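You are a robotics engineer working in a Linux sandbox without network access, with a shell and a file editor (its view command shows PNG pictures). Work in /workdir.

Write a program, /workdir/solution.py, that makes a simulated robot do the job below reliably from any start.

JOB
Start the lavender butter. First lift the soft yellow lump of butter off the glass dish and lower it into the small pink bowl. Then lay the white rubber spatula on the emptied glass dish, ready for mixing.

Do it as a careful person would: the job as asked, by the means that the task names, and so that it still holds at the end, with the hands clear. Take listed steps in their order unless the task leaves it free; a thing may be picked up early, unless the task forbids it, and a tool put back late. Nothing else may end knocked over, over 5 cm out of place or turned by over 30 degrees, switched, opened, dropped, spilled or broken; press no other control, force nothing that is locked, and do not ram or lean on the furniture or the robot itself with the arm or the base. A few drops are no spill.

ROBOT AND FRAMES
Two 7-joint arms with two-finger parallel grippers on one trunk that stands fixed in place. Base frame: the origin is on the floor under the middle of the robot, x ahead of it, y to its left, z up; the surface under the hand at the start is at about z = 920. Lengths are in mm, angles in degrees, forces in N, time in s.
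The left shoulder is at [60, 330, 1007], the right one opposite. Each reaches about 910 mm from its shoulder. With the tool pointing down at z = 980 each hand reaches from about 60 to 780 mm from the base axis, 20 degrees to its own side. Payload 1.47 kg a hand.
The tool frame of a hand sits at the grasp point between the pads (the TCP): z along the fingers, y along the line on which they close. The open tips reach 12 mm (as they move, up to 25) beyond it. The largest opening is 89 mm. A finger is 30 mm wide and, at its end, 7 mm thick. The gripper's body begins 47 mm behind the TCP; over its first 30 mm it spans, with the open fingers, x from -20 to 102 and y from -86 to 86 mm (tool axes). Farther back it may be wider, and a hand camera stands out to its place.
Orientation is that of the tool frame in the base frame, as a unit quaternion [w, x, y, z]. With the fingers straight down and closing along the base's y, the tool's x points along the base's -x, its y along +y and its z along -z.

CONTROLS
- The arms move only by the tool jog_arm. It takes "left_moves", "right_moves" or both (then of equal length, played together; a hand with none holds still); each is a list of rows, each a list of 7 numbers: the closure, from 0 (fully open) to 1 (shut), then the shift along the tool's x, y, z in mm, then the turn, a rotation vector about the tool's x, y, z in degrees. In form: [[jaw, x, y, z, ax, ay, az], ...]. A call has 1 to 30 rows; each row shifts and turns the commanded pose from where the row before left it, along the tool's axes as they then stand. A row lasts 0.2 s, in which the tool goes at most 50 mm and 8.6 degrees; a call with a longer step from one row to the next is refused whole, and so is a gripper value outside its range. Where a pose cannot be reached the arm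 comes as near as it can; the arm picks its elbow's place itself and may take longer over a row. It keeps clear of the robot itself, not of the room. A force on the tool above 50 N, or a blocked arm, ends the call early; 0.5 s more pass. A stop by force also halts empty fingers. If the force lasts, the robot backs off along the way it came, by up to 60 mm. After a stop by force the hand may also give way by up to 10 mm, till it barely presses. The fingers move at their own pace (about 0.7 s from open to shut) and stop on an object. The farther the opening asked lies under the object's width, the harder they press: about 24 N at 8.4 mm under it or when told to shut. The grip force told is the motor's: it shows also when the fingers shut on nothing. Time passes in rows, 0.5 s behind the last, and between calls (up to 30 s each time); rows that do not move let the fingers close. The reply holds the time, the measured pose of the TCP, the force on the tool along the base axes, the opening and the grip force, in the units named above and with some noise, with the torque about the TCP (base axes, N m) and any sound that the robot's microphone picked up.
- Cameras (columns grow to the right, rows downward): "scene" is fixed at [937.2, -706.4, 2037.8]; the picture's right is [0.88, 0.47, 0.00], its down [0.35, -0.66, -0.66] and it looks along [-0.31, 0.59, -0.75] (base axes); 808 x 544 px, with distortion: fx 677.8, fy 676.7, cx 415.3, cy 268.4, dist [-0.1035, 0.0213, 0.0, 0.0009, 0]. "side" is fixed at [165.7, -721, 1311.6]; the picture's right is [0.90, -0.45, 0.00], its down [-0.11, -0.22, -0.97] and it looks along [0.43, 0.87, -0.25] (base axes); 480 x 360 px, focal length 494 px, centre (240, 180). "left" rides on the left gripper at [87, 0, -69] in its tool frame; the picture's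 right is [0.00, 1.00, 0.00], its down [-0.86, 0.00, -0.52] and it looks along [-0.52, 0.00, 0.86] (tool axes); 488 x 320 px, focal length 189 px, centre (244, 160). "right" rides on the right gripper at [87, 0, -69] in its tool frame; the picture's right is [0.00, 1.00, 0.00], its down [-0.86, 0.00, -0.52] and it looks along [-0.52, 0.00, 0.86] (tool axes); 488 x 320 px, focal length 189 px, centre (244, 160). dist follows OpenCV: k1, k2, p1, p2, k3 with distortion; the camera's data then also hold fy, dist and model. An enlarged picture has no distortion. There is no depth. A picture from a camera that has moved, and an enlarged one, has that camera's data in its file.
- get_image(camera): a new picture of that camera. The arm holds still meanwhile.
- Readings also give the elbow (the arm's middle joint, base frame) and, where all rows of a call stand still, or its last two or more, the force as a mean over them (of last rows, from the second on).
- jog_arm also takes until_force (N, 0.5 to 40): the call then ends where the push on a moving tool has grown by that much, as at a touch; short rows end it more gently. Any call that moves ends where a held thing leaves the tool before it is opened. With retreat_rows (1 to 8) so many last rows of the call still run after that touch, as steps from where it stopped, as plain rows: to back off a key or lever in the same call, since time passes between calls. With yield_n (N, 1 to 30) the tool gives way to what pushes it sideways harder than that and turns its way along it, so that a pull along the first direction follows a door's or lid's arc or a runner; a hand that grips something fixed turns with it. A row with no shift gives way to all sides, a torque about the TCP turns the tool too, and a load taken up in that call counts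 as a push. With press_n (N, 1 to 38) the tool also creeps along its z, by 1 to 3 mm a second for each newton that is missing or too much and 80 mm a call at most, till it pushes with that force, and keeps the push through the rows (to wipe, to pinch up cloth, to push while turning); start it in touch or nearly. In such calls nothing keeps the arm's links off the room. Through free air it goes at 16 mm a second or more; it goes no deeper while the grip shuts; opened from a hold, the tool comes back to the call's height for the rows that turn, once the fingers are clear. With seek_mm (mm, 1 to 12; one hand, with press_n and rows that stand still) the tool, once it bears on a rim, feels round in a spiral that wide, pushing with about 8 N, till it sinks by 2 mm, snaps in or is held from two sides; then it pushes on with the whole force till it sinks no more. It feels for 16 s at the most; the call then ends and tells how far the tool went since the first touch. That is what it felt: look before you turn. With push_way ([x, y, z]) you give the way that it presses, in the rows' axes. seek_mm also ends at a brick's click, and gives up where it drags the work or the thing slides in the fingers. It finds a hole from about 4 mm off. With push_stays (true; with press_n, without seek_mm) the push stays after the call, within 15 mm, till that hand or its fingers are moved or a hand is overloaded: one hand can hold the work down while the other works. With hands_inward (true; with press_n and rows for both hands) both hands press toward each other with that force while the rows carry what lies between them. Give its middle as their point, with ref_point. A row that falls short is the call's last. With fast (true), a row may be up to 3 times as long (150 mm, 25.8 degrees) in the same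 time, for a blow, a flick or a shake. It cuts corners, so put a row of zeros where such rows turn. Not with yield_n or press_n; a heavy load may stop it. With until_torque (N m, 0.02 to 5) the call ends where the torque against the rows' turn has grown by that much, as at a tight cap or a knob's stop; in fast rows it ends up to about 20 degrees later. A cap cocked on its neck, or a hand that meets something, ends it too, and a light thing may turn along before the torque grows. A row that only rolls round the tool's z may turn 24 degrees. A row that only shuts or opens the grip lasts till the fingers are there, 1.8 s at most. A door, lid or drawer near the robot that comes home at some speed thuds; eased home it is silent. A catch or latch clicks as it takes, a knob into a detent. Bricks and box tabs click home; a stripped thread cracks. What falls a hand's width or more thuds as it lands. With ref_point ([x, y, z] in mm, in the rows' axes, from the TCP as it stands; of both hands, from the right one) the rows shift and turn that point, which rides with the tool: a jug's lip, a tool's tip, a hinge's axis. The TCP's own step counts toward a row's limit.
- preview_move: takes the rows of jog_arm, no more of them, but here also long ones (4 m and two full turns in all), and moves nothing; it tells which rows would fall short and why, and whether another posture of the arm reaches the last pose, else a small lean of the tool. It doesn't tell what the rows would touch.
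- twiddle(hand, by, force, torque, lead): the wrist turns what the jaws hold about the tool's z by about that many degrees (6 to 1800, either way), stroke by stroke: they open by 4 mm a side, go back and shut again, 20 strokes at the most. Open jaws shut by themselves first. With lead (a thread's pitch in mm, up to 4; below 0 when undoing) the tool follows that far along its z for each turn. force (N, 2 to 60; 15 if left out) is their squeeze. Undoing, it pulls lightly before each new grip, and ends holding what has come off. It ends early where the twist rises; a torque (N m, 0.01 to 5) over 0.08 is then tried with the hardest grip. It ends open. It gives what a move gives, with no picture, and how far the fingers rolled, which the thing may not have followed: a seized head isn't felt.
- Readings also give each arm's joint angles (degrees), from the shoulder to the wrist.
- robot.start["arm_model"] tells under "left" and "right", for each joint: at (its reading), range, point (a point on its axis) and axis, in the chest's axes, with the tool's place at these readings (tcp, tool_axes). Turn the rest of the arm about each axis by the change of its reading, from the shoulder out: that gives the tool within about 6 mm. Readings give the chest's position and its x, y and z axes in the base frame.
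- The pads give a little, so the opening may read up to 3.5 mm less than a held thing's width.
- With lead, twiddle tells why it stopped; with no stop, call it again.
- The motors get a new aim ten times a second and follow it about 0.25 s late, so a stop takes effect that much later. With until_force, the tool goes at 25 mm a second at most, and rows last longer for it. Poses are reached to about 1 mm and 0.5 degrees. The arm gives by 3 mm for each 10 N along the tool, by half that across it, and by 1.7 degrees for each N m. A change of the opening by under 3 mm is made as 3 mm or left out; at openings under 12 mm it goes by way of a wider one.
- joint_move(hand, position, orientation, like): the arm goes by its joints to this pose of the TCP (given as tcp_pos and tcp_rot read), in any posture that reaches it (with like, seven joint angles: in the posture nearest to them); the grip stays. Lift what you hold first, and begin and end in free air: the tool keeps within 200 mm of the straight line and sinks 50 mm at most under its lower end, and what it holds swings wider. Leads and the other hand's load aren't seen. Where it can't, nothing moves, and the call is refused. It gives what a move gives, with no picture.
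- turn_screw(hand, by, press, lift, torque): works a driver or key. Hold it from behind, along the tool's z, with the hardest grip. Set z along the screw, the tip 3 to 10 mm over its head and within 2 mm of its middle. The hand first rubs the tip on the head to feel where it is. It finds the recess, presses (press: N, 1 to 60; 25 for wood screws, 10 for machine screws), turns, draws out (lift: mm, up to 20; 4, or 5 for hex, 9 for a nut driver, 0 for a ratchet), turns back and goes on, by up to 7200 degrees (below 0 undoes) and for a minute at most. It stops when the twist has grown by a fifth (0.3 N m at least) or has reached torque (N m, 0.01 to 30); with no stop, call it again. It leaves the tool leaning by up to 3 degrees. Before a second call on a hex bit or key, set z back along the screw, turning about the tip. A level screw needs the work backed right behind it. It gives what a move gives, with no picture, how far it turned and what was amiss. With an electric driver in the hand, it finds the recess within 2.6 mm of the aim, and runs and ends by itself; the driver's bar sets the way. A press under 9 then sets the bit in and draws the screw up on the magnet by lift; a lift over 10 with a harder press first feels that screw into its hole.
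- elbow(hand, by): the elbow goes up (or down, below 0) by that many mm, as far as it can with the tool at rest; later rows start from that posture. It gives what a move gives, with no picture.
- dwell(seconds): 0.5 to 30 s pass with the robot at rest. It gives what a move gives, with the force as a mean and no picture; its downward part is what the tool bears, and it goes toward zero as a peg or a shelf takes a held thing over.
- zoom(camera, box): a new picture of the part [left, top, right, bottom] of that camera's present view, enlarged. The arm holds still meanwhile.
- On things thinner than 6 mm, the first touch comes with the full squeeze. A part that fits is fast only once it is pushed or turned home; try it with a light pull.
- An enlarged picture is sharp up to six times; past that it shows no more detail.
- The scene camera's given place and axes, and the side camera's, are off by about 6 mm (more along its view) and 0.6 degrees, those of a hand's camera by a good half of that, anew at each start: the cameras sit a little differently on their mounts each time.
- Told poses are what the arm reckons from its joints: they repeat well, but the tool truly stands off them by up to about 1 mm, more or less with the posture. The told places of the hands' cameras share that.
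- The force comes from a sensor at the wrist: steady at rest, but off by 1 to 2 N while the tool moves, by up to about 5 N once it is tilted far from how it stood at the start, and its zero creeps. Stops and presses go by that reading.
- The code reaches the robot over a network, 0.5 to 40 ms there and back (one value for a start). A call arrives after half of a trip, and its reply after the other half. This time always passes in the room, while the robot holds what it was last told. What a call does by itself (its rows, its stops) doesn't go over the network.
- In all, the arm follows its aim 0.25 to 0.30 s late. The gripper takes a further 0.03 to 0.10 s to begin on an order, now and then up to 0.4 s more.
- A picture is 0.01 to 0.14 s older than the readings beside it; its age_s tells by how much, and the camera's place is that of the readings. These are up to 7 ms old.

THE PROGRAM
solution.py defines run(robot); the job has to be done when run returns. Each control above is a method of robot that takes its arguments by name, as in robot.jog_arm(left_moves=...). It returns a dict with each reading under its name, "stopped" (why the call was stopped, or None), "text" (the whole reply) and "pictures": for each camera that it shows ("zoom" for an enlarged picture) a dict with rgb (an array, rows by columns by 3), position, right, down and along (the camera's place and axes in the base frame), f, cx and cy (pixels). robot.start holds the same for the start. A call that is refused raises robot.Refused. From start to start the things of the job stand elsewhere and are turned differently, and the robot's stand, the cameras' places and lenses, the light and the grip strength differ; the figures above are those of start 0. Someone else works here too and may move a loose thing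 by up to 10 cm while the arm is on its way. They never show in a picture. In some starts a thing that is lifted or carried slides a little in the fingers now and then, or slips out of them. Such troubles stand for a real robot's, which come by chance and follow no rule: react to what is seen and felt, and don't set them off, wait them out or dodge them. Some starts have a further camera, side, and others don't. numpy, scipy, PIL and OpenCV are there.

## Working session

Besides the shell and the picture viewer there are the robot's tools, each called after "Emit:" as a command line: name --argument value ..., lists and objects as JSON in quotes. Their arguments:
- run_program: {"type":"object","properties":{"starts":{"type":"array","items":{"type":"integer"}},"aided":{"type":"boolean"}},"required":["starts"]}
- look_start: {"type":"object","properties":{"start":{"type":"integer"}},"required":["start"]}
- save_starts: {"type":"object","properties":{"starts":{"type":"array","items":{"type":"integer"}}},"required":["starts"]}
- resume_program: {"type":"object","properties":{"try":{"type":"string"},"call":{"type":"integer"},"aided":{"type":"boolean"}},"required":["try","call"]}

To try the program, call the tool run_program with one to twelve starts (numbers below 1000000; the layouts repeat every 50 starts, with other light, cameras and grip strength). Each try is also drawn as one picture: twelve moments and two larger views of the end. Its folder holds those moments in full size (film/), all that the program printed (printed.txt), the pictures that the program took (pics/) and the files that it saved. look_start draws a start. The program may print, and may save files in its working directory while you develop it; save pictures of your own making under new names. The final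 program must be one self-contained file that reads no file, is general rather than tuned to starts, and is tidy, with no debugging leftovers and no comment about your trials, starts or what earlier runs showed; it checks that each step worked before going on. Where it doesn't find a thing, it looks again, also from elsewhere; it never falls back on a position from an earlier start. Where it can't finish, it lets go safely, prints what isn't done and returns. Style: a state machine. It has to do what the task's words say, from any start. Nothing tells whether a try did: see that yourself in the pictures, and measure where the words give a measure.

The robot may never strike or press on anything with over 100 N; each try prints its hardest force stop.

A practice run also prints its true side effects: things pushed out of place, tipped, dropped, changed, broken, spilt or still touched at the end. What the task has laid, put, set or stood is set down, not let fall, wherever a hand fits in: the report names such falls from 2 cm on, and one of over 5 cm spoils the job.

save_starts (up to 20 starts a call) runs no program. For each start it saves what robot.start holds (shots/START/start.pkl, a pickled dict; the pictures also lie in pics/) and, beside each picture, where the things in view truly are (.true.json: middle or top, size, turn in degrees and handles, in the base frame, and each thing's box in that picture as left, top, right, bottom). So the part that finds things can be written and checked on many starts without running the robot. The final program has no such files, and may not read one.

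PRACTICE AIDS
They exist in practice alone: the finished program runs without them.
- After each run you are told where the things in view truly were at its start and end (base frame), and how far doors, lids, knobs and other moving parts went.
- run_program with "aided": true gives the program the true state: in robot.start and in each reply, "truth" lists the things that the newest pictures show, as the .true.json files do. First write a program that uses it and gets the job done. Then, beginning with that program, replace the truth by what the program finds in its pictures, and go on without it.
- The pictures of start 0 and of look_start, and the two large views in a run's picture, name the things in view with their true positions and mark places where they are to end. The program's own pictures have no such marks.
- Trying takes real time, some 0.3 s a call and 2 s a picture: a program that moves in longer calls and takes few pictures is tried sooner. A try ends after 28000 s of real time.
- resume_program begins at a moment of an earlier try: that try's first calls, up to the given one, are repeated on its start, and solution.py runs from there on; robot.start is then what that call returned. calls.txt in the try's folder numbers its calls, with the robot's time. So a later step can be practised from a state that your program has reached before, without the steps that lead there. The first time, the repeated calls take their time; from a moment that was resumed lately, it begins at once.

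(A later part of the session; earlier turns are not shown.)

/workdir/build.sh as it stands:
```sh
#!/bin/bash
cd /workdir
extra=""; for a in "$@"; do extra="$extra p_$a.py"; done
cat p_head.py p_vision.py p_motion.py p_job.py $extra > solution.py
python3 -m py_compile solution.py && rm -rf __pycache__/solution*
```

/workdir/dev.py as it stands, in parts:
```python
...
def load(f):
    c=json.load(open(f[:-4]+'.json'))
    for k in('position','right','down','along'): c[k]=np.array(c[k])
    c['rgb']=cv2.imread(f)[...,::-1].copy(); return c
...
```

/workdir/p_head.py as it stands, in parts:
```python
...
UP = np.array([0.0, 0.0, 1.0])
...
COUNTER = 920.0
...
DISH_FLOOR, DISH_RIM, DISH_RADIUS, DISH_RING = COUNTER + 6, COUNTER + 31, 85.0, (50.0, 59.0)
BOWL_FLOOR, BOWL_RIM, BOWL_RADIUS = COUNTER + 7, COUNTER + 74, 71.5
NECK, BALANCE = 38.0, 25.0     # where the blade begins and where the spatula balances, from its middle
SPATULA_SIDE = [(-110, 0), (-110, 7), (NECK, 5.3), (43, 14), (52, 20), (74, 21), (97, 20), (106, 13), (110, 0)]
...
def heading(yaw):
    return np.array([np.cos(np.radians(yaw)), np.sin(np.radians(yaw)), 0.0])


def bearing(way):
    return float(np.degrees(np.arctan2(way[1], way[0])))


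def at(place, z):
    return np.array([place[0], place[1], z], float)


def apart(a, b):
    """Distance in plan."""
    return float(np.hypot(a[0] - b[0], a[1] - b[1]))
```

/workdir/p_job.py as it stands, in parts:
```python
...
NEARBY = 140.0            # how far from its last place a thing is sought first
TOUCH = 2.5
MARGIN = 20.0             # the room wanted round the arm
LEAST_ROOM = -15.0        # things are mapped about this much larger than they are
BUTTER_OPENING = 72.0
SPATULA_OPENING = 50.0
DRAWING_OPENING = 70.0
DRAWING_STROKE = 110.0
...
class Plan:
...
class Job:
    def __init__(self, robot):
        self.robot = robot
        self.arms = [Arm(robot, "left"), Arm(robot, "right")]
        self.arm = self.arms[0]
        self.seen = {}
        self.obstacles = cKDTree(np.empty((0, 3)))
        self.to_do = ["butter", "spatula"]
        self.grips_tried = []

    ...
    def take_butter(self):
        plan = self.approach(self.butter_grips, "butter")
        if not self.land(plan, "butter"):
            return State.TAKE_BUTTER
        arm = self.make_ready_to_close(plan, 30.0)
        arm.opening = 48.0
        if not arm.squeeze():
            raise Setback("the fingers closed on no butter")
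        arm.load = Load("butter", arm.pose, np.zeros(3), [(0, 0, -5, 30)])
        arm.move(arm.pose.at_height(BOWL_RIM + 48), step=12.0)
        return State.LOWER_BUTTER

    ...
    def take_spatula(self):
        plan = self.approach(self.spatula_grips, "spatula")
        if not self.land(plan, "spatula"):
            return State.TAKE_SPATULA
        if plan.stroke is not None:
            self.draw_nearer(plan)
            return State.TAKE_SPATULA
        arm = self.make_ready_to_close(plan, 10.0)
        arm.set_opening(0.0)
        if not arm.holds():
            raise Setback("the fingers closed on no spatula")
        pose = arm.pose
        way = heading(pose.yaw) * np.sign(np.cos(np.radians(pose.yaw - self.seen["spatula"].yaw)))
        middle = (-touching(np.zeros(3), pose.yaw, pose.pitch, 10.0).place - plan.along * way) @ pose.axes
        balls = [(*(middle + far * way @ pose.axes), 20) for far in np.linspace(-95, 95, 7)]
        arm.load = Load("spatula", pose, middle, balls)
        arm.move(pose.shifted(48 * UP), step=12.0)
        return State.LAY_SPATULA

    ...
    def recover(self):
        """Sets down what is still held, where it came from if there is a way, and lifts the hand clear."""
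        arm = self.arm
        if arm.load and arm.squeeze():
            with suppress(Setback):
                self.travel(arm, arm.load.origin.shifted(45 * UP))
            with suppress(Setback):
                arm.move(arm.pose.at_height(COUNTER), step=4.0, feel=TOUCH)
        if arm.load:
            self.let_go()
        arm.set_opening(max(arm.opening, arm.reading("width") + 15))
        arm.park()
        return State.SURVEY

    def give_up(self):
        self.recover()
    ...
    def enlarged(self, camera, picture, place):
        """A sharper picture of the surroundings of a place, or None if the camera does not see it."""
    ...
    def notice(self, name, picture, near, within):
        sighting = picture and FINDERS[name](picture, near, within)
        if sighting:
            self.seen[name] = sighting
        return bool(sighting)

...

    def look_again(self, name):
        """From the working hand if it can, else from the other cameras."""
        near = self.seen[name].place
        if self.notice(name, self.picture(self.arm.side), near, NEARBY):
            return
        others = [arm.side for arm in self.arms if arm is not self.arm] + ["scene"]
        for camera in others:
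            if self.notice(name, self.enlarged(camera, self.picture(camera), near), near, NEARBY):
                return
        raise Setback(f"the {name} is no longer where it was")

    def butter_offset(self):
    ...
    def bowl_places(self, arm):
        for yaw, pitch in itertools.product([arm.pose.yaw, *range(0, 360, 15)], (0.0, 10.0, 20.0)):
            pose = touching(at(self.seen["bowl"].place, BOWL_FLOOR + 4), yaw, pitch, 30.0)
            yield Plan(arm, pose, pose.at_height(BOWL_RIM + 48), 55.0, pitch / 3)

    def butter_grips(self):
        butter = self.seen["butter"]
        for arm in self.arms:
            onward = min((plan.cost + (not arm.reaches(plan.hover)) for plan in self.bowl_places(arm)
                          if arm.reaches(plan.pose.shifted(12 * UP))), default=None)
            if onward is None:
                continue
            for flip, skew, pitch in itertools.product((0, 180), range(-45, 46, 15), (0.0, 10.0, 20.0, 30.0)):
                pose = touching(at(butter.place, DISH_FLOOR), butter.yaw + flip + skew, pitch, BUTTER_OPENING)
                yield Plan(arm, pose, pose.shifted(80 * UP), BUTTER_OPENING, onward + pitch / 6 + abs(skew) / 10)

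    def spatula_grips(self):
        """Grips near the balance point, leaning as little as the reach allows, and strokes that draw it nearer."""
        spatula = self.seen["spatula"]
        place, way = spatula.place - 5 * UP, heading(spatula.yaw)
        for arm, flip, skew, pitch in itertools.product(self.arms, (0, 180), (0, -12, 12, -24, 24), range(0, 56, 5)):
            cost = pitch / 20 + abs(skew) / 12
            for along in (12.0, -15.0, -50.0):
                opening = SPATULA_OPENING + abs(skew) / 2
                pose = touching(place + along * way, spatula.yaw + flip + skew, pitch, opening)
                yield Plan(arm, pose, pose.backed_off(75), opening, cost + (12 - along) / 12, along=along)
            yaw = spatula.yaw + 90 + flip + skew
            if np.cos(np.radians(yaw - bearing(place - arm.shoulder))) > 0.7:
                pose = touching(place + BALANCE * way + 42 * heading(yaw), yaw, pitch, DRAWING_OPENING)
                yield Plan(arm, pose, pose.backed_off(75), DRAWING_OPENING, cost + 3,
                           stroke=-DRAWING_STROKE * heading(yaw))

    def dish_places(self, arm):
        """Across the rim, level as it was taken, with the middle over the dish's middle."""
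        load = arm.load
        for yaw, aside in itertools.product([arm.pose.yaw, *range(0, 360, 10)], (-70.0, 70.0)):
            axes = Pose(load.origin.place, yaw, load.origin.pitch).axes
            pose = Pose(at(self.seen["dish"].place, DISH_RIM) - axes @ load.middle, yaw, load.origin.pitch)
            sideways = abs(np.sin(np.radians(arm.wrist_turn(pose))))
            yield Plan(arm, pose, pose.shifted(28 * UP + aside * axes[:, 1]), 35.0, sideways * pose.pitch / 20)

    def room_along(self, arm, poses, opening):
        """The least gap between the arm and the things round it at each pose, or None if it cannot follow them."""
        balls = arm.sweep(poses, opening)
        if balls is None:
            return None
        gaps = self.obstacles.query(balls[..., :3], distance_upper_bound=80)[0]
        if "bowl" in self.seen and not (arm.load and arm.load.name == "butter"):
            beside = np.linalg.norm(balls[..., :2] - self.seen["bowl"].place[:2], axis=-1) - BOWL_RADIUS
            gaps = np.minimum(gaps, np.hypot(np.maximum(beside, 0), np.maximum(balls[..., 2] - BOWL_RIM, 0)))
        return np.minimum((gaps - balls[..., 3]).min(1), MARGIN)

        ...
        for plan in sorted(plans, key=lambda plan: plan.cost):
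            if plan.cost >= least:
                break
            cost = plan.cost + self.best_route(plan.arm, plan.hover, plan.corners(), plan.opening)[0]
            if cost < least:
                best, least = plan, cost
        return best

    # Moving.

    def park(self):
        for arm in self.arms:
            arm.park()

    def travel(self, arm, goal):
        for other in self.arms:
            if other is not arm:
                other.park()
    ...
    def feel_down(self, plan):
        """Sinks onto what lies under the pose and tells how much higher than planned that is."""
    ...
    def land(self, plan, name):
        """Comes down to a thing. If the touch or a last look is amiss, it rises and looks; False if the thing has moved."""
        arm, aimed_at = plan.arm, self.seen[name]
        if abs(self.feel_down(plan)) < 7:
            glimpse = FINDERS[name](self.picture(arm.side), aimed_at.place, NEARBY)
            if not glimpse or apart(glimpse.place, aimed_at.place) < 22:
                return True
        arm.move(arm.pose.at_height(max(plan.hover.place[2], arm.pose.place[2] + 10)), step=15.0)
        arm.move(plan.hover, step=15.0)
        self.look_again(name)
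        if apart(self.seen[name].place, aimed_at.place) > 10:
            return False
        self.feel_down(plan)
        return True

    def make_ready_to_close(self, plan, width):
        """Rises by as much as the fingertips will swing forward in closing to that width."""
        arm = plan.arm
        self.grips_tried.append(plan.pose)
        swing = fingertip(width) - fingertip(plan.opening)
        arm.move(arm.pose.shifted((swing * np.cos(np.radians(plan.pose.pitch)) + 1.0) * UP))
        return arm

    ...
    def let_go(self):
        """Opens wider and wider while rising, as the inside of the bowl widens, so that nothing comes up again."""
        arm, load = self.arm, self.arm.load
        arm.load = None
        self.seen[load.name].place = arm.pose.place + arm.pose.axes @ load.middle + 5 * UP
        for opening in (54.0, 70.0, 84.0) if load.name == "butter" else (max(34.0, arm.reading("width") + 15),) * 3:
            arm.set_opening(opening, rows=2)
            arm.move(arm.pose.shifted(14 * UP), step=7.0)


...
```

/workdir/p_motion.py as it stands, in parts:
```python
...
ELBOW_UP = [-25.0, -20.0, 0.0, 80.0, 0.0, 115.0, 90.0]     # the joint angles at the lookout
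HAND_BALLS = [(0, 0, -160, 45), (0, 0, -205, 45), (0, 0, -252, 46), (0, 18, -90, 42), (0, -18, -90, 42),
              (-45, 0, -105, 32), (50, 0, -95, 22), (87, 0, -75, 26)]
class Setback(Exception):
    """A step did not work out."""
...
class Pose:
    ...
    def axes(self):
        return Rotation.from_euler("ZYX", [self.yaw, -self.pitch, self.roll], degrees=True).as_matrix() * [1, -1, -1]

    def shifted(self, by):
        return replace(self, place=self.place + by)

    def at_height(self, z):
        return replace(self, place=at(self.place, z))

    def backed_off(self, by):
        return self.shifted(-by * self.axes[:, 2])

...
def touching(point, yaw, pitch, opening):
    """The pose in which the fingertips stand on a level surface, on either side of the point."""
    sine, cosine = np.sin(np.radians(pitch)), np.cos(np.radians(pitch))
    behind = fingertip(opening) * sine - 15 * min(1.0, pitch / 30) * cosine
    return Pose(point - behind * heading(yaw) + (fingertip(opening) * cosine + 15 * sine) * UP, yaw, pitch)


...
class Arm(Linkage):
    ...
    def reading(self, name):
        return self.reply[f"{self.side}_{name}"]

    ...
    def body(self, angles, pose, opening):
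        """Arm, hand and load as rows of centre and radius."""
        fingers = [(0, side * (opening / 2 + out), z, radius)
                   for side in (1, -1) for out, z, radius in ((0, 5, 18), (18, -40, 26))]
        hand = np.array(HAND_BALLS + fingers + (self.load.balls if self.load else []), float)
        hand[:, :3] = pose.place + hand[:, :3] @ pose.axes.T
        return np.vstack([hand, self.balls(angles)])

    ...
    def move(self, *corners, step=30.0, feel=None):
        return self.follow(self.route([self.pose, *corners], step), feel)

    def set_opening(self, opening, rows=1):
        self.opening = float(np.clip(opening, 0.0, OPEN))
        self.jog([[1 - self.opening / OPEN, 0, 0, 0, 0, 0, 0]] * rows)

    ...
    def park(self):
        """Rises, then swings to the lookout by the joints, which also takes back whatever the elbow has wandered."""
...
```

```bash
cd /workdir && python3 - <<'E'
def sub(s,a,b):
    assert s.count(a)==1,(s.count(a),a)
    return s.replace(a,b)
s=open('p_head.py').read()
s=sub(s,'''NECK, BALANCE =''','''WALLS = {"dish": [(DISH_RADIUS, DISH_RIM)],      # radii and heights of what stands in the way of a hand
         "bowl": [(48, COUNTER + 15), (60, COUNTER + 30), (68, COUNTER + 50), (BOWL_RADIUS, BOWL_RIM)]}
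NECK, BALANCE =''')
open('p_head.py','w').write(s)

s=open('p_motion.py').read()
s=sub(s,'''HAND_BALLS = [''','''CAMERA = (87, 0, -69)                     # in the tool's axes
HAND_BALLS = [''')
s=sub(s,'((0, 5, 18), (18, -40, 26))]','((0, 5, 18), (5, -15, 18), (18, -40, 26))]')
s=sub(s,'''    def shifted(self, by):''','''    def locate(self, points):
        """Where points given in the tool's axes are."""
        return self.place + np.asarray(points) @ self.axes.T

    def shifted(self, by):''')
s=sub(s,'hand[:, :3] = pose.place + hand[:, :3] @ pose.axes.T','hand[:, :3] = pose.locate(hand[:, :3])')
open('p_motion.py','w').write(s)

s=open('p_job.py').read()
s=sub(s,'''MARGIN = 20.0             # the room wanted round the arm
LEAST_ROOM = -15.0        # things are mapped about this much larger than they are
BUTTER_OPENING = 72.0
SPATULA_OPENING = 50.0
''','''MARGIN, LEAST_ROOM = 40.0, 5.0     # the room wanted and the room needed round the arm
MAP_SWELL = 20.0          # tall things are mapped about this much larger than they are
BUTTER_LEVEL = BOWL_RIM + 60       # of the TCP while the butter is carried
BUTTER_OPENING = 72.0
''')
s=sub(s,'''        arm.opening = 48.0
''','''        arm.opening = plan.opening - 24
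''')
s=sub(s,'''        arm.move(arm.pose.at_height(BOWL_RIM + 48), step=12.0)
''','''        clear = arm.pose.shifted(self.way_out("bowl", BOWL_RADIUS) + 40 * UP)
        arm.move(clear, clear.at_height(BUTTER_LEVEL), step=12.0)
''')
s=sub(s,'''        arm.move(pose.shifted(48 * UP), step=12.0)
''','''        clear = pose.shifted(self.way_out("bowl", BOWL_RADIUS) + self.way_out("dish", DISH_RADIUS + 15) + 12 * UP)
        arm.move(clear, clear.shifted(36 * UP), step=12.0)
''')
s=sub(s,'''        arm.set_opening(max(arm.opening, arm.reading("width") + 15))
        arm.park()
''','''        arm.set_opening(max(arm.opening, arm.reading("width") + 15))
        if arm.pose.place[2] < BOWL_RIM:
            arm.move(arm.pose.backed_off(60))
        arm.park()
''')
s=sub(s,'''    def look_again(self, name):
        """From the working hand if it can, else from the other cameras."""
        near = self.seen[name].place
        if self.notice(name, self.picture(self.arm.side), near, NEARBY):
            return
        others = [arm.side for arm in self.arms if arm is not self.arm] + ["scene"]
        for camera in others:
            if self.notice(name, self.enlarged(camera, self.picture(camera), near), near, NEARBY):
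                return
        raise Setback(f"the {name} is no longer where it was")
''','''    def views(self, place):
        """Pictures of a place, one by one: by the working hand, by it from higher up, and by the other cameras."""
        arm, pose = self.arm, self.arm.pose
        yield self.picture(arm.side)
        arm.move(pose.shifted(70 * UP))
        from_higher_up = self.picture(arm.side)
        arm.move(pose)
        yield from_higher_up
        for camera in [other.side for other in self.arms if other is not arm] + ["scene"]:
            yield self.enlarged(camera, self.picture(camera), place)

    def look_again(self, name):
        """Finds a thing anew, and in the same picture the dish or bowl that stands next to it."""
        for picture in self.views(self.seen[name].place):
            if self.notice(name, picture, self.seen[name].place, NEARBY):
                for vessel in WALLS:
                    if 50 < apart(self.seen[vessel].place, self.seen[name].place) < 160:
                        self.notice(vessel, picture, self.seen[vessel].place, 40.0)
                return
        raise Setback(f"the {name} is no longer where it was")
''')
s=sub(s,'pose.at_height(BOWL_RIM + 48), 55.0','pose.at_height(BUTTER_LEVEL), 55.0')
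s=sub(s,'''        butter = self.seen["butter"]
        for arm in self.arms:
''','''        """Grips across the least width if there is room, from where the bowl does not hide the butter."""
        butter = self.seen["butter"]
        foot = at(butter.place, DISH_FLOOR if apart(butter.place, self.seen["dish"].place) < DISH_RADIUS else COUNTER)
        for arm in self.arms:
''')
s=sub(s,'''            for flip, skew, pitch in itertools.product((0, 180), range(-45, 46, 15), (0.0, 10.0, 20.0, 30.0)):
                pose = touching(at(butter.place, DISH_FLOOR), butter.yaw + flip + skew, pitch, BUTTER_OPENING)
                yield Plan(arm, pose, pose.shifted(80 * UP), BUTTER_OPENING, onward + pitch / 6 + abs(skew) / 10)
''','''            for flip, skew, pitch in itertools.product((0, 180), range(-75, 91, 15), range(0, 51, 10)):
                opening = BUTTER_OPENING + abs(skew) / 6
                pose = touching(foot, butter.yaw + flip + skew, pitch, opening)
                hover = pose.backed_off(60).shifted(20 * UP)
                sight = hover.locate(CAMERA) - butter.place
                at_rim_height = butter.place + sight * (BOWL_RIM - butter.place[2]) / sight[2]
                hidden = apart(at_rim_height, self.seen["bowl"].place) < BOWL_RADIUS
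                yield Plan(arm, pose, hover, opening, onward + pitch / 10 + abs(skew) / 12 + 3 * hidden)
''')
s=sub(s,'''            for along in (12.0, -15.0, -50.0):
                opening = SPATULA_OPENING + abs(skew) / 2
                pose = touching(place + along * way, spatula.yaw + flip + skew, pitch, opening)
                yield Plan(arm, pose, pose.backed_off(75), opening, cost + (12 - along) / 12, along=along)
''','''            for along, (gape, risk) in itertools.product((12.0, -15.0, -50.0, -80.0), ((50.0, 0), (32.0, 2))):
                opening = gape + abs(skew) / 2
                pose = touching(place + along * way, spatula.yaw + flip + skew, pitch, opening)
                yield Plan(arm, pose, pose.backed_off(75), opening, cost + risk + (12 - along) / 12, along=along)
''')
s=sub(s,'''        for yaw, aside in itertools.product([arm.pose.yaw, *range(0, 360, 10)], (-70.0, 70.0)):
''','''        for yaw in [arm.pose.yaw, *range(0, 360, 10)]:
''')
s=sub(s,'pose.shifted(28 * UP + aside * axes[:, 1])','pose.shifted(28 * UP)')
s=sub(s,'''        """The least gap between the arm and the things round it at each pose, or None if it cannot follow them."""
''','''        """The least gap between the arm and the things round it at each pose, or None if it cannot follow them.

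        The dish or the bowl does not count where the poses end in it.
        """
''')
s=sub(s,'''        gaps = self.obstacles.query(balls[..., :3], distance_upper_bound=80)[0]
        if "bowl" in self.seen and not (arm.load and arm.load.name == "butter"):
            beside = np.linalg.norm(balls[..., :2] - self.seen["bowl"].place[:2], axis=-1) - BOWL_RADIUS
            gaps = np.minimum(gaps, np.hypot(np.maximum(beside, 0), np.maximum(balls[..., 2] - BOWL_RIM, 0)))
''','''        gaps = self.obstacles.query(balls[..., :3], distance_upper_bound=80)[0] + MAP_SWELL
        for name, wall in WALLS.items():
            if name in self.seen and apart(poses[-1].place, self.seen[name].place) > 45:
                off_axis = np.linalg.norm(balls[..., :2] - self.seen[name].place[:2], axis=-1)
                for radius, z in wall:
                    gaps = np.minimum(gaps, np.hypot(off_axis - radius, balls[..., 2] - z))
''')
s=sub(s,'''    # Moving.
''','''    def way_out(self, name, radius):
        """The level shift that brings the load out from under the rim of the dish or the bowl."""
        middle, balls = self.seen[name].place, np.array(self.arm.load.balls)
        nearest = min(self.arm.pose.locate(balls[:, :3]), key=lambda centre: apart(centre, middle))
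        distance = apart(nearest, middle)
        overlap = radius + balls[0, 3] + 5 - distance if distance > 55 else 0.0
        return max(overlap, 0.0) * heading(bearing(nearest - middle))

    # Moving.
''')
s=sub(s,'''        """Comes down to a thing. If the touch or a last look is amiss, it rises and looks; False if the thing has moved."""
        arm, aimed_at = plan.arm, self.seen[name]
''','''        """Comes down to a thing. If the touch or a last look is amiss, it rises and looks; False if it has moved."""
        arm, aimed_at = plan.arm, self.seen[name]
        self.poses_tried.append(plan.pose)
''')
s=sub(s,'''        arm.move(arm.pose.at_height(max(plan.hover.place[2], arm.pose.place[2] + 10)), step=15.0)
        arm.move(plan.hover, step=15.0)
''','''        arm.move(arm.pose.shifted(12 * UP), plan.hover, step=15.0)
''')
s=sub(s,'''        self.feel_down(plan)
        return True
''','''        if self.feel_down(plan) > 35:
            raise Setback(f"something is in the way to the {name}")
        return True
''')
s=sub(s,'''        self.grips_tried.append(plan.pose)
        swing''','''        swing''')
s=s.replace('grips_tried','poses_tried')
s=sub(s,'''        self.seen[load.name].place = arm.pose.place + arm.pose.axes @ load.middle + 5 * UP
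        for opening in (54.0, 70.0, 84.0) if load.name == "butter" else (max(34.0, arm.reading("width") + 15),) * 3:
            arm.set_opening(opening, rows=2)
''','''        self.seen[load.name].place = arm.pose.locate(load.middle) + 5 * UP
        for _ in range(3):
            arm.set_opening(arm.reading("width") + 17, rows=2)
''')
open('p_job.py','w').write(s)
E
./build.sh dev drop; cat ev1.out
```

```text
(no output)
```

Emit:
run_program --starts '[52,66,29,50,57,61]' --aided true

```text
start 52: the program ran to its end; ended at 112 s after 72 calls; force stops 0; side effects: rubber spatula was let fall 3 cm into its place; picture: runs/015_start52/film.png
truly, at the start (base frame, mm): butter lump middle [486.0, -76.0, 938.0]; pink bowl top [518.0, 165.0, 927.0], turned -68.0 degrees; rubber spatula middle [784.0, 125.0, 928.0], turned -146.0 degrees; glass dish middle [485.0, -74.0, 935.0], turned 76.0 degrees; small bowl middle [518.0, 165.0, 957.0], turned -68.0 degrees; teaspoon middle [375.0, 17.0, 928.0], turned -83.0 degrees; corn cob middle [478.0, 448.0, 1077.0], turned -90.0 degrees; chicken drumstick middle [629.0, 397.0, 1066.0]; corn cob middle [554.0, 476.0, 1076.0], turned 90.0 degrees; jar cap middle [575.0, -259.0, 1032.0], turned 117.0 degrees; lavender sprig middle [473.0, -262.0, 924.0], turned -176.0 degrees; grill plate middle [592.0, 478.0, 1048.0], turned 90.0 degrees; chicken thigh middle [702.0, 391.0, 1065.0]
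truly, at the end (base frame, mm): butter lump middle [525.0, 165.0, 947.0]; pink bowl top [518.0, 165.0, 927.0], turned -68.0 degrees; rubber spatula middle [514.0, -74.0, 953.0], turned 163.0 degrees; glass dish middle [485.0, -74.0, 935.0], turned 76.0 degrees; corn cob middle [478.0, 448.0, 1077.0], turned -90.0 degrees; corn cob middle [554.0, 476.0, 1076.0], turned 90.0 degrees; grill plate middle [592.0, 478.0, 1048.0], turned 90.0 degrees; chicken drumstick middle [629.0, 397.0, 1066.0]; chicken thigh middle [652.0, 568.0, 1066.0]; jar cap middle [575.0, -259.0, 1032.0], turned 117.0 degrees; dish towel middle [499.0, -354.0, 938.0], its own corners [[574.0, -317.0, 934.0], [573.0, -388.0, 927.0], [592.0, -387.0, 939.0], [604.0, -339.0, 926.0]], 20% lying open; electric grill middle [592.0, 478.0, 980.0], turned 90.0 degrees; chicken drumstick middle [709.0, 502.0, 1066.0]; chicken thigh middle [702.0, 391.0, 1065.0]; lavender sprig middle [473.0, -262.0, 924.0], turned -176.0 degrees; lavender jar middle [575.0, -259.0, 976.0], turned 117.0 degrees
LOWER_BUTTER: the butter slipped out of the fingers
LAY_SPATULA: the spatula slipped out of the fingers

start 66: the program ran to its end; ended at 352 s after 190 calls; force stops 0; side effects: none; picture: runs/015_start66/film.png
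truly, at the start (base frame, mm): butter lump middle [436.0, -26.0, 938.0]; pink bowl top [467.0, 192.0, 927.0], turned -88.0 degrees; rubber spatula middle [690.0, -40.0, 928.0], turned 98.0 degrees; glass dish middle [435.0, -24.0, 935.0], turned 76.0 degrees; jar cap middle [525.0, -209.0, 1032.0], turned 117.0 degrees; lavender jar middle [525.0, -209.0, 976.0], turned 117.0 degrees; lavender sprig middle [423.0, -212.0, 924.0], turned -176.0 degrees; small bowl middle [467.0, 192.0, 957.0], turned -88.0 degrees; dish towel middle [449.0, -304.0, 938.0], its own corners [[524.0, -267.0, 934.0], [523.0, -338.0, 927.0], [542.0, -337.0, 939.0], [554.0, -290.0, 926.0]], 20% lying open; teaspoon middle [325.0, 67.0, 928.0], turned -83.0 degrees; corn cob middle [428.0, 498.0, 1077.0], turned -90.0 degrees; chicken drumstick middle [579.0, 446.0, 1066.0]; lavender sprig middle [633.0, -275.0, 924.0], turned -170.0 degrees; large mug middle [626.0, -360.0, 982.0], turned -54.0 degrees; corn cob middle [504.0, 526.0, 1076.0], turned 90.0 degrees; chicken thigh middle [652.0, 441.0, 1065.0]
truly, at the end (base frame, mm): butter lump middle [466.0, 194.0, 947.0]; pink bowl top [467.0, 192.0, 927.0], turned -88.0 degrees; rubber spatula middle [430.0, -22.0, 953.0], turned 39.0 degrees; glass dish middle [435.0, -24.0, 935.0], turned 76.0 degrees; corn cob middle [428.0, 498.0, 1077.0], turned -90.0 degrees; corn cob middle [504.0, 526.0, 1076.0], turned 90.0 degrees; grill plate middle [542.0, 528.0, 1048.0], turned 90.0 degrees; chicken drumstick middle [579.0, 446.0, 1066.0]; chicken thigh middle [603.0, 618.0, 1066.0]; chicken thigh middle [652.0, 441.0, 1065.0]; electric grill middle [542.0, 528.0, 980.0], turned 90.0 degrees; chicken drumstick middle [659.0, 552.0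, 1066.0]; dish towel middle [449.0, -304.0, 938.0], its own corners [[524.0, -267.0, 934.0], [523.0, -338.0, 927.0], [542.0, -337.0, 939.0], [554.0, -290.0, 926.0]], 20% lying open; jar cap middle [525.0, -209.0, 1032.0], turned 117.0 degrees; large mug middle [626.0, -360.0, 982.0], turned -54.0 degrees; lavender jar middle [525.0, -209.0, 976.0], turned 117.0 degrees
TAKE_BUTTER: the butter slipped out of the fingers
LAY_SPATULA: the spatula slipped out of the fingers
LAY_SPATULA: the spatula slipped out of the fingers

start 29: the program ran to its end; ended at 195 s after 112 calls; force stops 0; side effects: none; picture: runs/015_start29/film.png
truly, at the start (base frame, mm): butter lump middle [436.0, -26.0, 938.0]; pink bowl top [484.0, 208.0, 927.0], turned 90.0 degrees; rubber spatula middle [673.0, 40.0, 928.0], turned 131.0 degrees; glass dish middle [435.0, -24.0, 935.0], turned 76.0 degrees; jar cap middle [525.0, -209.0, 1032.0], turned 117.0 degrees; lavender sprig middle [423.0, -212.0, 924.0], turned -176.0 degrees; teaspoon middle [325.0, 67.0, 928.0], turned -83.0 degrees; lavender jar middle [525.0, -209.0, 976.0], turned 117.0 degrees; small bowl middle [484.0, 208.0, 957.0], turned 90.0 degrees; dish towel middle [449.0, -304.0, 938.0], its own corners [[524.0, -267.0, 934.0], [523.0, -338.0, 927.0], [542.0, -337.0, 939.0], [554.0, -290.0, 926.0]], 20% lying open; corn cob middle [428.0, 498.0, 1077.0], turned -90.0 degrees
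truly, at the end (base frame, mm): butter lump middle [474.0, 197.0, 946.0]; pink bowl top [484.0, 208.0, 927.0], turned 90.0 degrees; rubber spatula middle [435.0, -23.0, 953.0], turned 150.0 degrees; glass dish middle [436.0, -24.0, 935.0], turned 76.0 degrees; corn cob middle [428.0, 498.0, 1077.0], turned -90.0 degrees; corn cob middle [504.0, 526.0, 1076.0], turned 90.0 degrees; grill plate middle [542.0, 528.0, 1048.0], turned 90.0 degrees; chicken drumstick middle [579.0, 446.0, 1066.0]; chicken thigh middle [603.0, 618.0, 1066.0]; chicken thigh middle [652.0, 441.0, 1065.0]; electric grill middle [542.0, 528.0, 980.0], turned 90.0 degrees; chicken drumstick middle [659.0, 552.0, 1066.0]; dish towel middle [449.0, -304.0, 938.0], its own corners [[524.0, -267.0, 934.0], [523.0, -338.0, 927.0], [542.0, -337.0, 939.0], [554.0, -290.0, 926.0]], 20% lying open; jar cap middle [525.0, -209.0, 1032.0], turned 117.0 degrees; large mug middle [626.0, -360.0, 982.0], turned -54.0 degrees; small bowl middle [484.0, 208.0, 957.0], turned 90.0 degrees
LOWER_BUTTER: the butter slipped out of the fingers
LAY_SPATULA: the spatula slipped out of the fingers

start 50: the program ran to its end; ended at 198 s after 122 calls; force stops 0; side effects: none; picture: runs/015_start50/film.png
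truly, at the start (base frame, mm): butter lump middle [486.0, -76.0, 938.0]; pink bowl top [519.0, 145.0, 927.0], turned 172.0 degrees; rubber spatula middle [835.0, 11.0, 928.0], turned 1.0 degrees; glass dish middle [485.0, -74.0, 935.0], turned 76.0 degrees; small bowl middle [519.0, 145.0, 957.0], turned 172.0 degrees; teaspoon middle [375.0, 17.0, 928.0], turned -83.0 degrees; corn cob middle [478.0, 448.0, 1077.0], turned -90.0 degrees; corn cob middle [554.0, 476.0, 1076.0], turned 90.0 degrees; chicken drumstick middle [629.0, 396.0, 1066.0]; jar cap middle [575.0, -259.0, 1032.0], turned 117.0 degrees; grill plate middle [592.0, 478.0, 1048.0], turned 90.0 degrees; lavender sprig middle [473.0, -262.0, 924.0], turned -176.0 degrees
truly, at the end (base frame, mm): butter lump middle [516.0, 137.0, 942.0]; pink bowl top [519.0, 145.0, 927.0], turned 172.0 degrees; rubber spatula middle [480.0, -76.0, 953.0], turned -34.0 degrees; glass dish middle [485.0, -74.0, 935.0], turned 76.0 degrees; corn cob middle [478.0, 448.0, 1077.0], turned -90.0 degrees; corn cob middle [554.0, 476.0, 1076.0], turned 90.0 degrees; grill plate middle [592.0, 478.0, 1048.0], turned 90.0 degrees; chicken drumstick middle [629.0, 396.0, 1066.0]; chicken thigh middle [653.0, 568.0, 1066.0]; jar cap middle [575.0, -259.0, 1032.0], turned 117.0 degrees; dish towel middle [499.0, -354.0, 938.0], its own corners [[574.0, -317.0, 934.0], [573.0, -388.0, 927.0], [592.0, -387.0, 939.0], [604.0, -340.0, 926.0]], 20% lying open; electric grill middle [592.0, 478.0, 980.0], turned 90.0 degrees; chicken drumstick middle [709.0, 502.0, 1066.0]; chicken thigh middle [702.0, 391.0, 1065.0]; lavender sprig middle [473.0, -262.0, 924.0], turned -176.0 degrees; lavender jar middle [575.0, -259.0, 976.0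], turned 117.0 degrees
LAY_SPATULA: the spatula slipped out of the fingers

start 57: the program ran to its end; ended at 169 s after 107 calls; force stops 0; side effects: none; picture: runs/015_start57/film.png
truly, at the start (base frame, mm): butter lump middle [503.0, -85.0, 938.0]; pink bowl top [534.0, 158.0, 927.0], turned 90.0 degrees; rubber spatula middle [677.0, -100.0, 928.0], turned -63.0 degrees; glass dish middle [504.0, -87.0, 935.0], turned -87.0 degrees; jar cap middle [575.0, -259.0, 1032.0], turned 117.0 degrees; teaspoon middle [375.0, 17.0, 928.0], turned -83.0 degrees; lavender sprig middle [473.0, -262.0, 924.0], turned -176.0 degrees; lavender jar middle [575.0, -259.0, 976.0], turned 117.0 degrees; small bowl middle [534.0, 158.0, 957.0], turned 90.0 degrees; dish towel middle [499.0, -354.0, 938.0], its own corners [[574.0, -317.0, 934.0], [573.0, -388.0, 927.0], [592.0, -387.0, 939.0], [604.0, -339.0, 926.0]], 20% lying open; corn cob middle [478.0, 448.0, 1077.0], turned -90.0 degrees
truly, at the end (base frame, mm): butter lump middle [541.0, 181.0, 949.0]; rubber spatula middle [506.0, -88.0, 953.0], turned -50.0 degrees; glass dish middle [504.0, -87.0, 935.0], turned -87.0 degrees; corn cob middle [478.0, 448.0, 1077.0], turned -90.0 degrees; corn cob middle [554.0, 476.0, 1076.0], turned 90.0 degrees; grill plate middle [592.0, 478.0, 1048.0], turned 90.0 degrees; chicken drumstick middle [629.0, 397.0, 1066.0]; chicken thigh middle [652.0, 568.0, 1066.0]; jar cap middle [575.0, -259.0, 1032.0], turned 117.0 degrees; dish towel middle [499.0, -354.0, 938.0], its own corners [[574.0, -317.0, 934.0], [573.0, -388.0, 927.0], [592.0, -387.0, 939.0], [604.0, -339.0, 926.0]], 20% lying open; electric grill middle [592.0, 478.0, 980.0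], turned 90.0 degrees; chicken drumstick middle [709.0, 502.0, 1066.0]; chicken thigh middle [702.0, 391.0, 1065.0]; lavender sprig middle [473.0, -262.0, 924.0], turned -176.0 degrees; lavender jar middle [575.0, -259.0, 976.0], turned 117.0 degrees; large mug middle [676.0, -410.0, 982.0], turned -54.0 degrees
LOWER_BUTTER: the butter slipped out of the fingers
LAY_SPATULA: the spatula slipped out of the fingers

start 61: the program ran to its end; ended at 221 s after 127 calls; force stops 0; side effects: rubber spatula was let fall 2 cm into its place; picture: runs/015_start61/film.png
truly, at the start (base frame, mm): butter lump middle [536.0, -76.0, 938.0]; pink bowl top [568.0, 177.0, 927.0], turned 21.0 degrees; rubber spatula middle [785.0, 2.0, 928.0], turned 83.0 degrees; glass dish middle [535.0, -74.0, 935.0], turned 76.0 degrees; jar cap middle [625.0, -259.0, 1032.0], turned 117.0 degrees; lavender sprig middle [523.0, -262.0, 924.0], turned -176.0 degrees; teaspoon middle [425.0, 17.0, 928.0], turned -83.0 degrees; lavender jar middle [625.0, -259.0, 976.0], turned 117.0 degrees; dish towel middle [549.0, -354.0, 938.0], its own corners [[624.0, -317.0, 934.0], [623.0, -388.0, 927.0], [642.0, -387.0, 939.0], [654.0, -339.0, 926.0]], 20% lying open
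truly, at the end (base frame, mm): butter lump middle [563.0, 168.0, 947.0]; rubber spatula middle [556.0, -74.0, 954.0], turned 34.0 degrees; glass dish middle [535.0, -74.0, 935.0], turned 76.0 degrees; corn cob middle [528.0, 448.0, 1077.0], turned -90.0 degrees; corn cob middle [604.0, 476.0, 1076.0], turned 90.0 degrees; grill plate middle [642.0, 478.0, 1048.0], turned 90.0 degrees; chicken drumstick middle [679.0, 397.0, 1066.0]; dish towel middle [549.0, -354.0, 938.0], its own corners [[624.0, -317.0, 934.0], [623.0, -388.0, 927.0], [642.0, -387.0, 939.0], [654.0, -339.0, 926.0]], 20% lying open; chicken thigh middle [702.0, 568.0, 1066.0]; jar cap middle [625.0, -259.0, 1032.0], turned 117.0 degrees; electric grill middle [642.0, 478.0, 980.0], turned 90.0 degrees; lavender sprig middle [523.0, -262.0, 924.0], turned -176.0 degrees; chicken drumstick middle [759.0, 503.0, 1066.0]; chicken thigh middle [752.0, 391.0, 1065.0]
LOWER_BUTTER: the butter slipped out of the fingers
TAKE_SPATULA: the fingers closed on no spatula
LAY_SPATULA: the spatula slipped out of the fingers
```

```bash
cd /workdir && cat ev1.out; for s in 52 66 29 50 57 61; do echo "=== $s"; grep -E -A1 "DROP" runs/015_start$s/log.txt | grep -E "DROP" ; grep -E "felt|PRINT|END|TRUE (but|rub)|None$" runs/015_start$s/log.txt | cut -c1-110 | uniq | awk 'BEGIN{p=""} {if($0 ~ /TRUE/){last=$0} else {if(last!="")print last; last=""; print}}' ; done
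```

```text
rubber spatula scene good 50 err med/max 11.2 19.9 scores [0.81 0.84 0.89 0.9  0.9 ] med 0.96 bad []
rubber spatula side good 50 err med/max 7.2 29.8 scores [0.6  0.78 0.8  0.81 0.83] med 0.92 bad []
rubber spatula left good 28 err med/max 7.2 22.5 scores [0.55 0.57 0.58 0.64 0.65] med 0.78 bad [(65, 481, 0.51), (7, 409, 0.5), (24, 8, 0.5), (9, 463, 0.49), (12, 552, 0.48), (16, 440, 0.48)]
rubber spatula right good 39 err med/max 7.8 36.1 scores [0.37 0.46 0.49 0.54 0.56] med 0.73 bad [(21, 373, 0.58), (9, 458, 0.57), (20, 467, 0.5), (19, 542, 0.44), (6, 511, 0.41), (56, 262, 0.4)]
706.9507660865784
=== 52
DROP butter row 0 of 1
DROP spatula row 18 of 19
   TRUE rubber spatula [784.0, 125.0, 928.0] -146.0 1 [922.0, 934.0]
   felt None -1.9 pitch 0
   TRUE butter lump [525.0, 165.0, 947.0] None None 973.0
PRINT LOWER_BUTTER: the butter slipped out of the fingers
   felt None 0.3 pitch 25
   TRUE rubber spatula [514.0, -74.0, 953.0] 163.0 1 [946.0, 959.0]
PRINT LAY_SPATULA: the spatula slipped out of the fingers
END []
=== 66
DROP butter row 6 of 10
DROP spatula row 1 of 17
   TRUE rubber spatula [690.0, -40.0, 928.0] 98.0 1 [922.0, 934.0]
   felt None -2.2 pitch 0
   TRUE butter lump [450.0, -21.0, 944.0] None None 970.0
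PRINT TAKE_BUTTER: the butter slipped out of the fingers
   felt None -0.1 pitch 0
   find butter cam [445.0, 68.0, 1014.0] 140.0 None
   TRUE butter lump [467.0, 193.0, 947.0] None None 975.0
   felt butter -0.7 pitch 0
   find bowl cam [405.0, 256.0, 1025.0] 140.0 None
   TRUE rubber spatula [775.0, -52.0, 928.0] 83.0 1 [922.0, 934.0]
   felt None 0.0 pitch 20
   felt None -0.8 pitch 45
   TRUE rubber spatula [755.0, -51.0, 928.0] 84.0 1 [922.0, 934.0]
PRINT LAY_SPATULA: the spatula slipped out of the fingers
   find spatula cam [1016.0, -367.0, 1578.0] 140.0 None
   find spatula cam [326.0, 566.0, 1316.0] 140.0 None
   find spatula cam [325.0, -565.0, 1316.0] 140.0 None
   felt None -13.9 pitch 35
   felt None -13.6 pitch 35
   TRUE rubber spatula [734.0, -54.0, 928.0] 83.0 1 [922.0, 934.0]
PRINT LAY_SPATULA: the spatula slipped out of the fingers
   felt None -13.3 pitch 15
   felt None -13.6 pitch 15
   TRUE rubber spatula [430.0, -22.0, 953.0] 39.0 0 [948.0, 958.0]
   felt spatula 3.1 pitch 15
END []
=== 29
DROP butter row 1 of 18
DROP spatula row 2 of 15
   TRUE rubber spatula [673.0, 40.0, 928.0] 131.0 1 [922.0, 934.0]
   felt None -2.9 pitch 0
   find butter cam [432.0, 60.0, 1011.0] 140.0 None
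   TRUE butter lump [478.0, 209.0, 946.0] None None 971.0
   felt butter 22.0 pitch 0
   TRUE butter lump [474.0, 197.0, 946.0] None None 972.0
PRINT LOWER_BUTTER: the butter slipped out of the fingers
   felt None -1.0 pitch 0
   TRUE rubber spatula [654.0, 32.0, 928.0] 134.0 1 [922.0, 934.0]
PRINT LAY_SPATULA: the spatula slipped out of the fingers
   find spatula cam [1003.0, -121.0, 1709.0] 140.0 None
   find spatula cam [326.0, 565.0, 1316.0] 140.0 None
   find spatula cam [325.0, -565.0, 1316.0] 140.0 None
   felt None -1.0 pitch 0
   TRUE rubber spatula [435.0, -24.0, 954.0] 150.0 2 [948.0, 960.0]
   felt spatula -1.2 pitch 0
END []
=== 50
DROP butter row 7 of 18
DROP spatula row 18 of 21
   TRUE rubber spatula [835.0, 11.0, 928.0] 1.0 1 [922.0, 934.0]
   felt None -1.9 pitch 0
   TRUE butter lump [514.0, 137.0, 942.0] None None 973.0
   felt butter 22.3 pitch 0
   TRUE butter lump [515.0, 137.0, 943.0] None None 976.0
   felt butter 23.3 pitch 0
   felt None -0.1 pitch 55
   TRUE rubber spatula [517.0, -53.0, 954.0] -33.0 1 [949.0, 960.0]
PRINT LAY_SPATULA: the spatula slipped out of the fingers
   felt None -17.2 pitch 0
   felt None -17.9 pitch 0
   TRUE rubber spatula [481.0, -75.0, 954.0] -34.0 0 [949.0, 959.0]
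   felt spatula -17.5 pitch 0
   TRUE rubber spatula [480.0, -76.0, 954.0] -34.0 0 [949.0, 958.0]
   felt spatula -17.4 pitch 0
END []
=== 57
DROP butter row 11 of 15
DROP spatula row 3 of 10
   TRUE rubber spatula [677.0, -100.0, 928.0] -63.0 1 [922.0, 934.0]
   felt None -1.4 pitch 0
   TRUE butter lump [541.0, 181.0, 949.0] None None 973.0
PRINT LOWER_BUTTER: the butter slipped out of the fingers
   felt None 0.6 pitch 0
   TRUE rubber spatula [640.0, -92.0, 928.0] -58.0 2 [920.0, 935.0]
PRINT LAY_SPATULA: the spatula slipped out of the fingers
   felt None 0.8 pitch 0
   TRUE rubber spatula [506.0, -88.0, 955.0] -50.0 1 [948.0, 961.0]
   felt spatula 1.7 pitch 0
END []
=== 61
DROP butter row 10 of 14
DROP spatula row 14 of 15
   TRUE rubber spatula [785.0, 2.0, 928.0] 83.0 1 [922.0, 934.0]
   felt None -1.4 pitch 0
   TRUE butter lump [521.0, 51.0, 939.0] None None 963.0
PRINT LOWER_BUTTER: the butter slipped out of the fingers
   find bowl cam [532.0, -35.0, 1086.0] 40.0 None
   felt None 0.6 pitch 20
   TRUE butter lump [565.0, 170.0, 949.0] None None 974.0
   felt butter -0.7 pitch 0
   find bowl cam [590.0, 263.0, 1025.0] 140.0 None
   TRUE rubber spatula [819.0, -83.0, 928.0] 79.0 1 [922.0, 934.0]
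   felt None 2.5 pitch 35
   find spatula cam [799.0, 45.0, 1058.0] 140.0 None
PRINT TAKE_SPATULA: the fingers closed on no spatula
   felt None -0.4 pitch 35
   TRUE rubber spatula [556.0, -74.0, 954.0] 34.0 0 [949.0, 959.0]
PRINT LAY_SPATULA: the spatula slipped out of the fingers
END []
```

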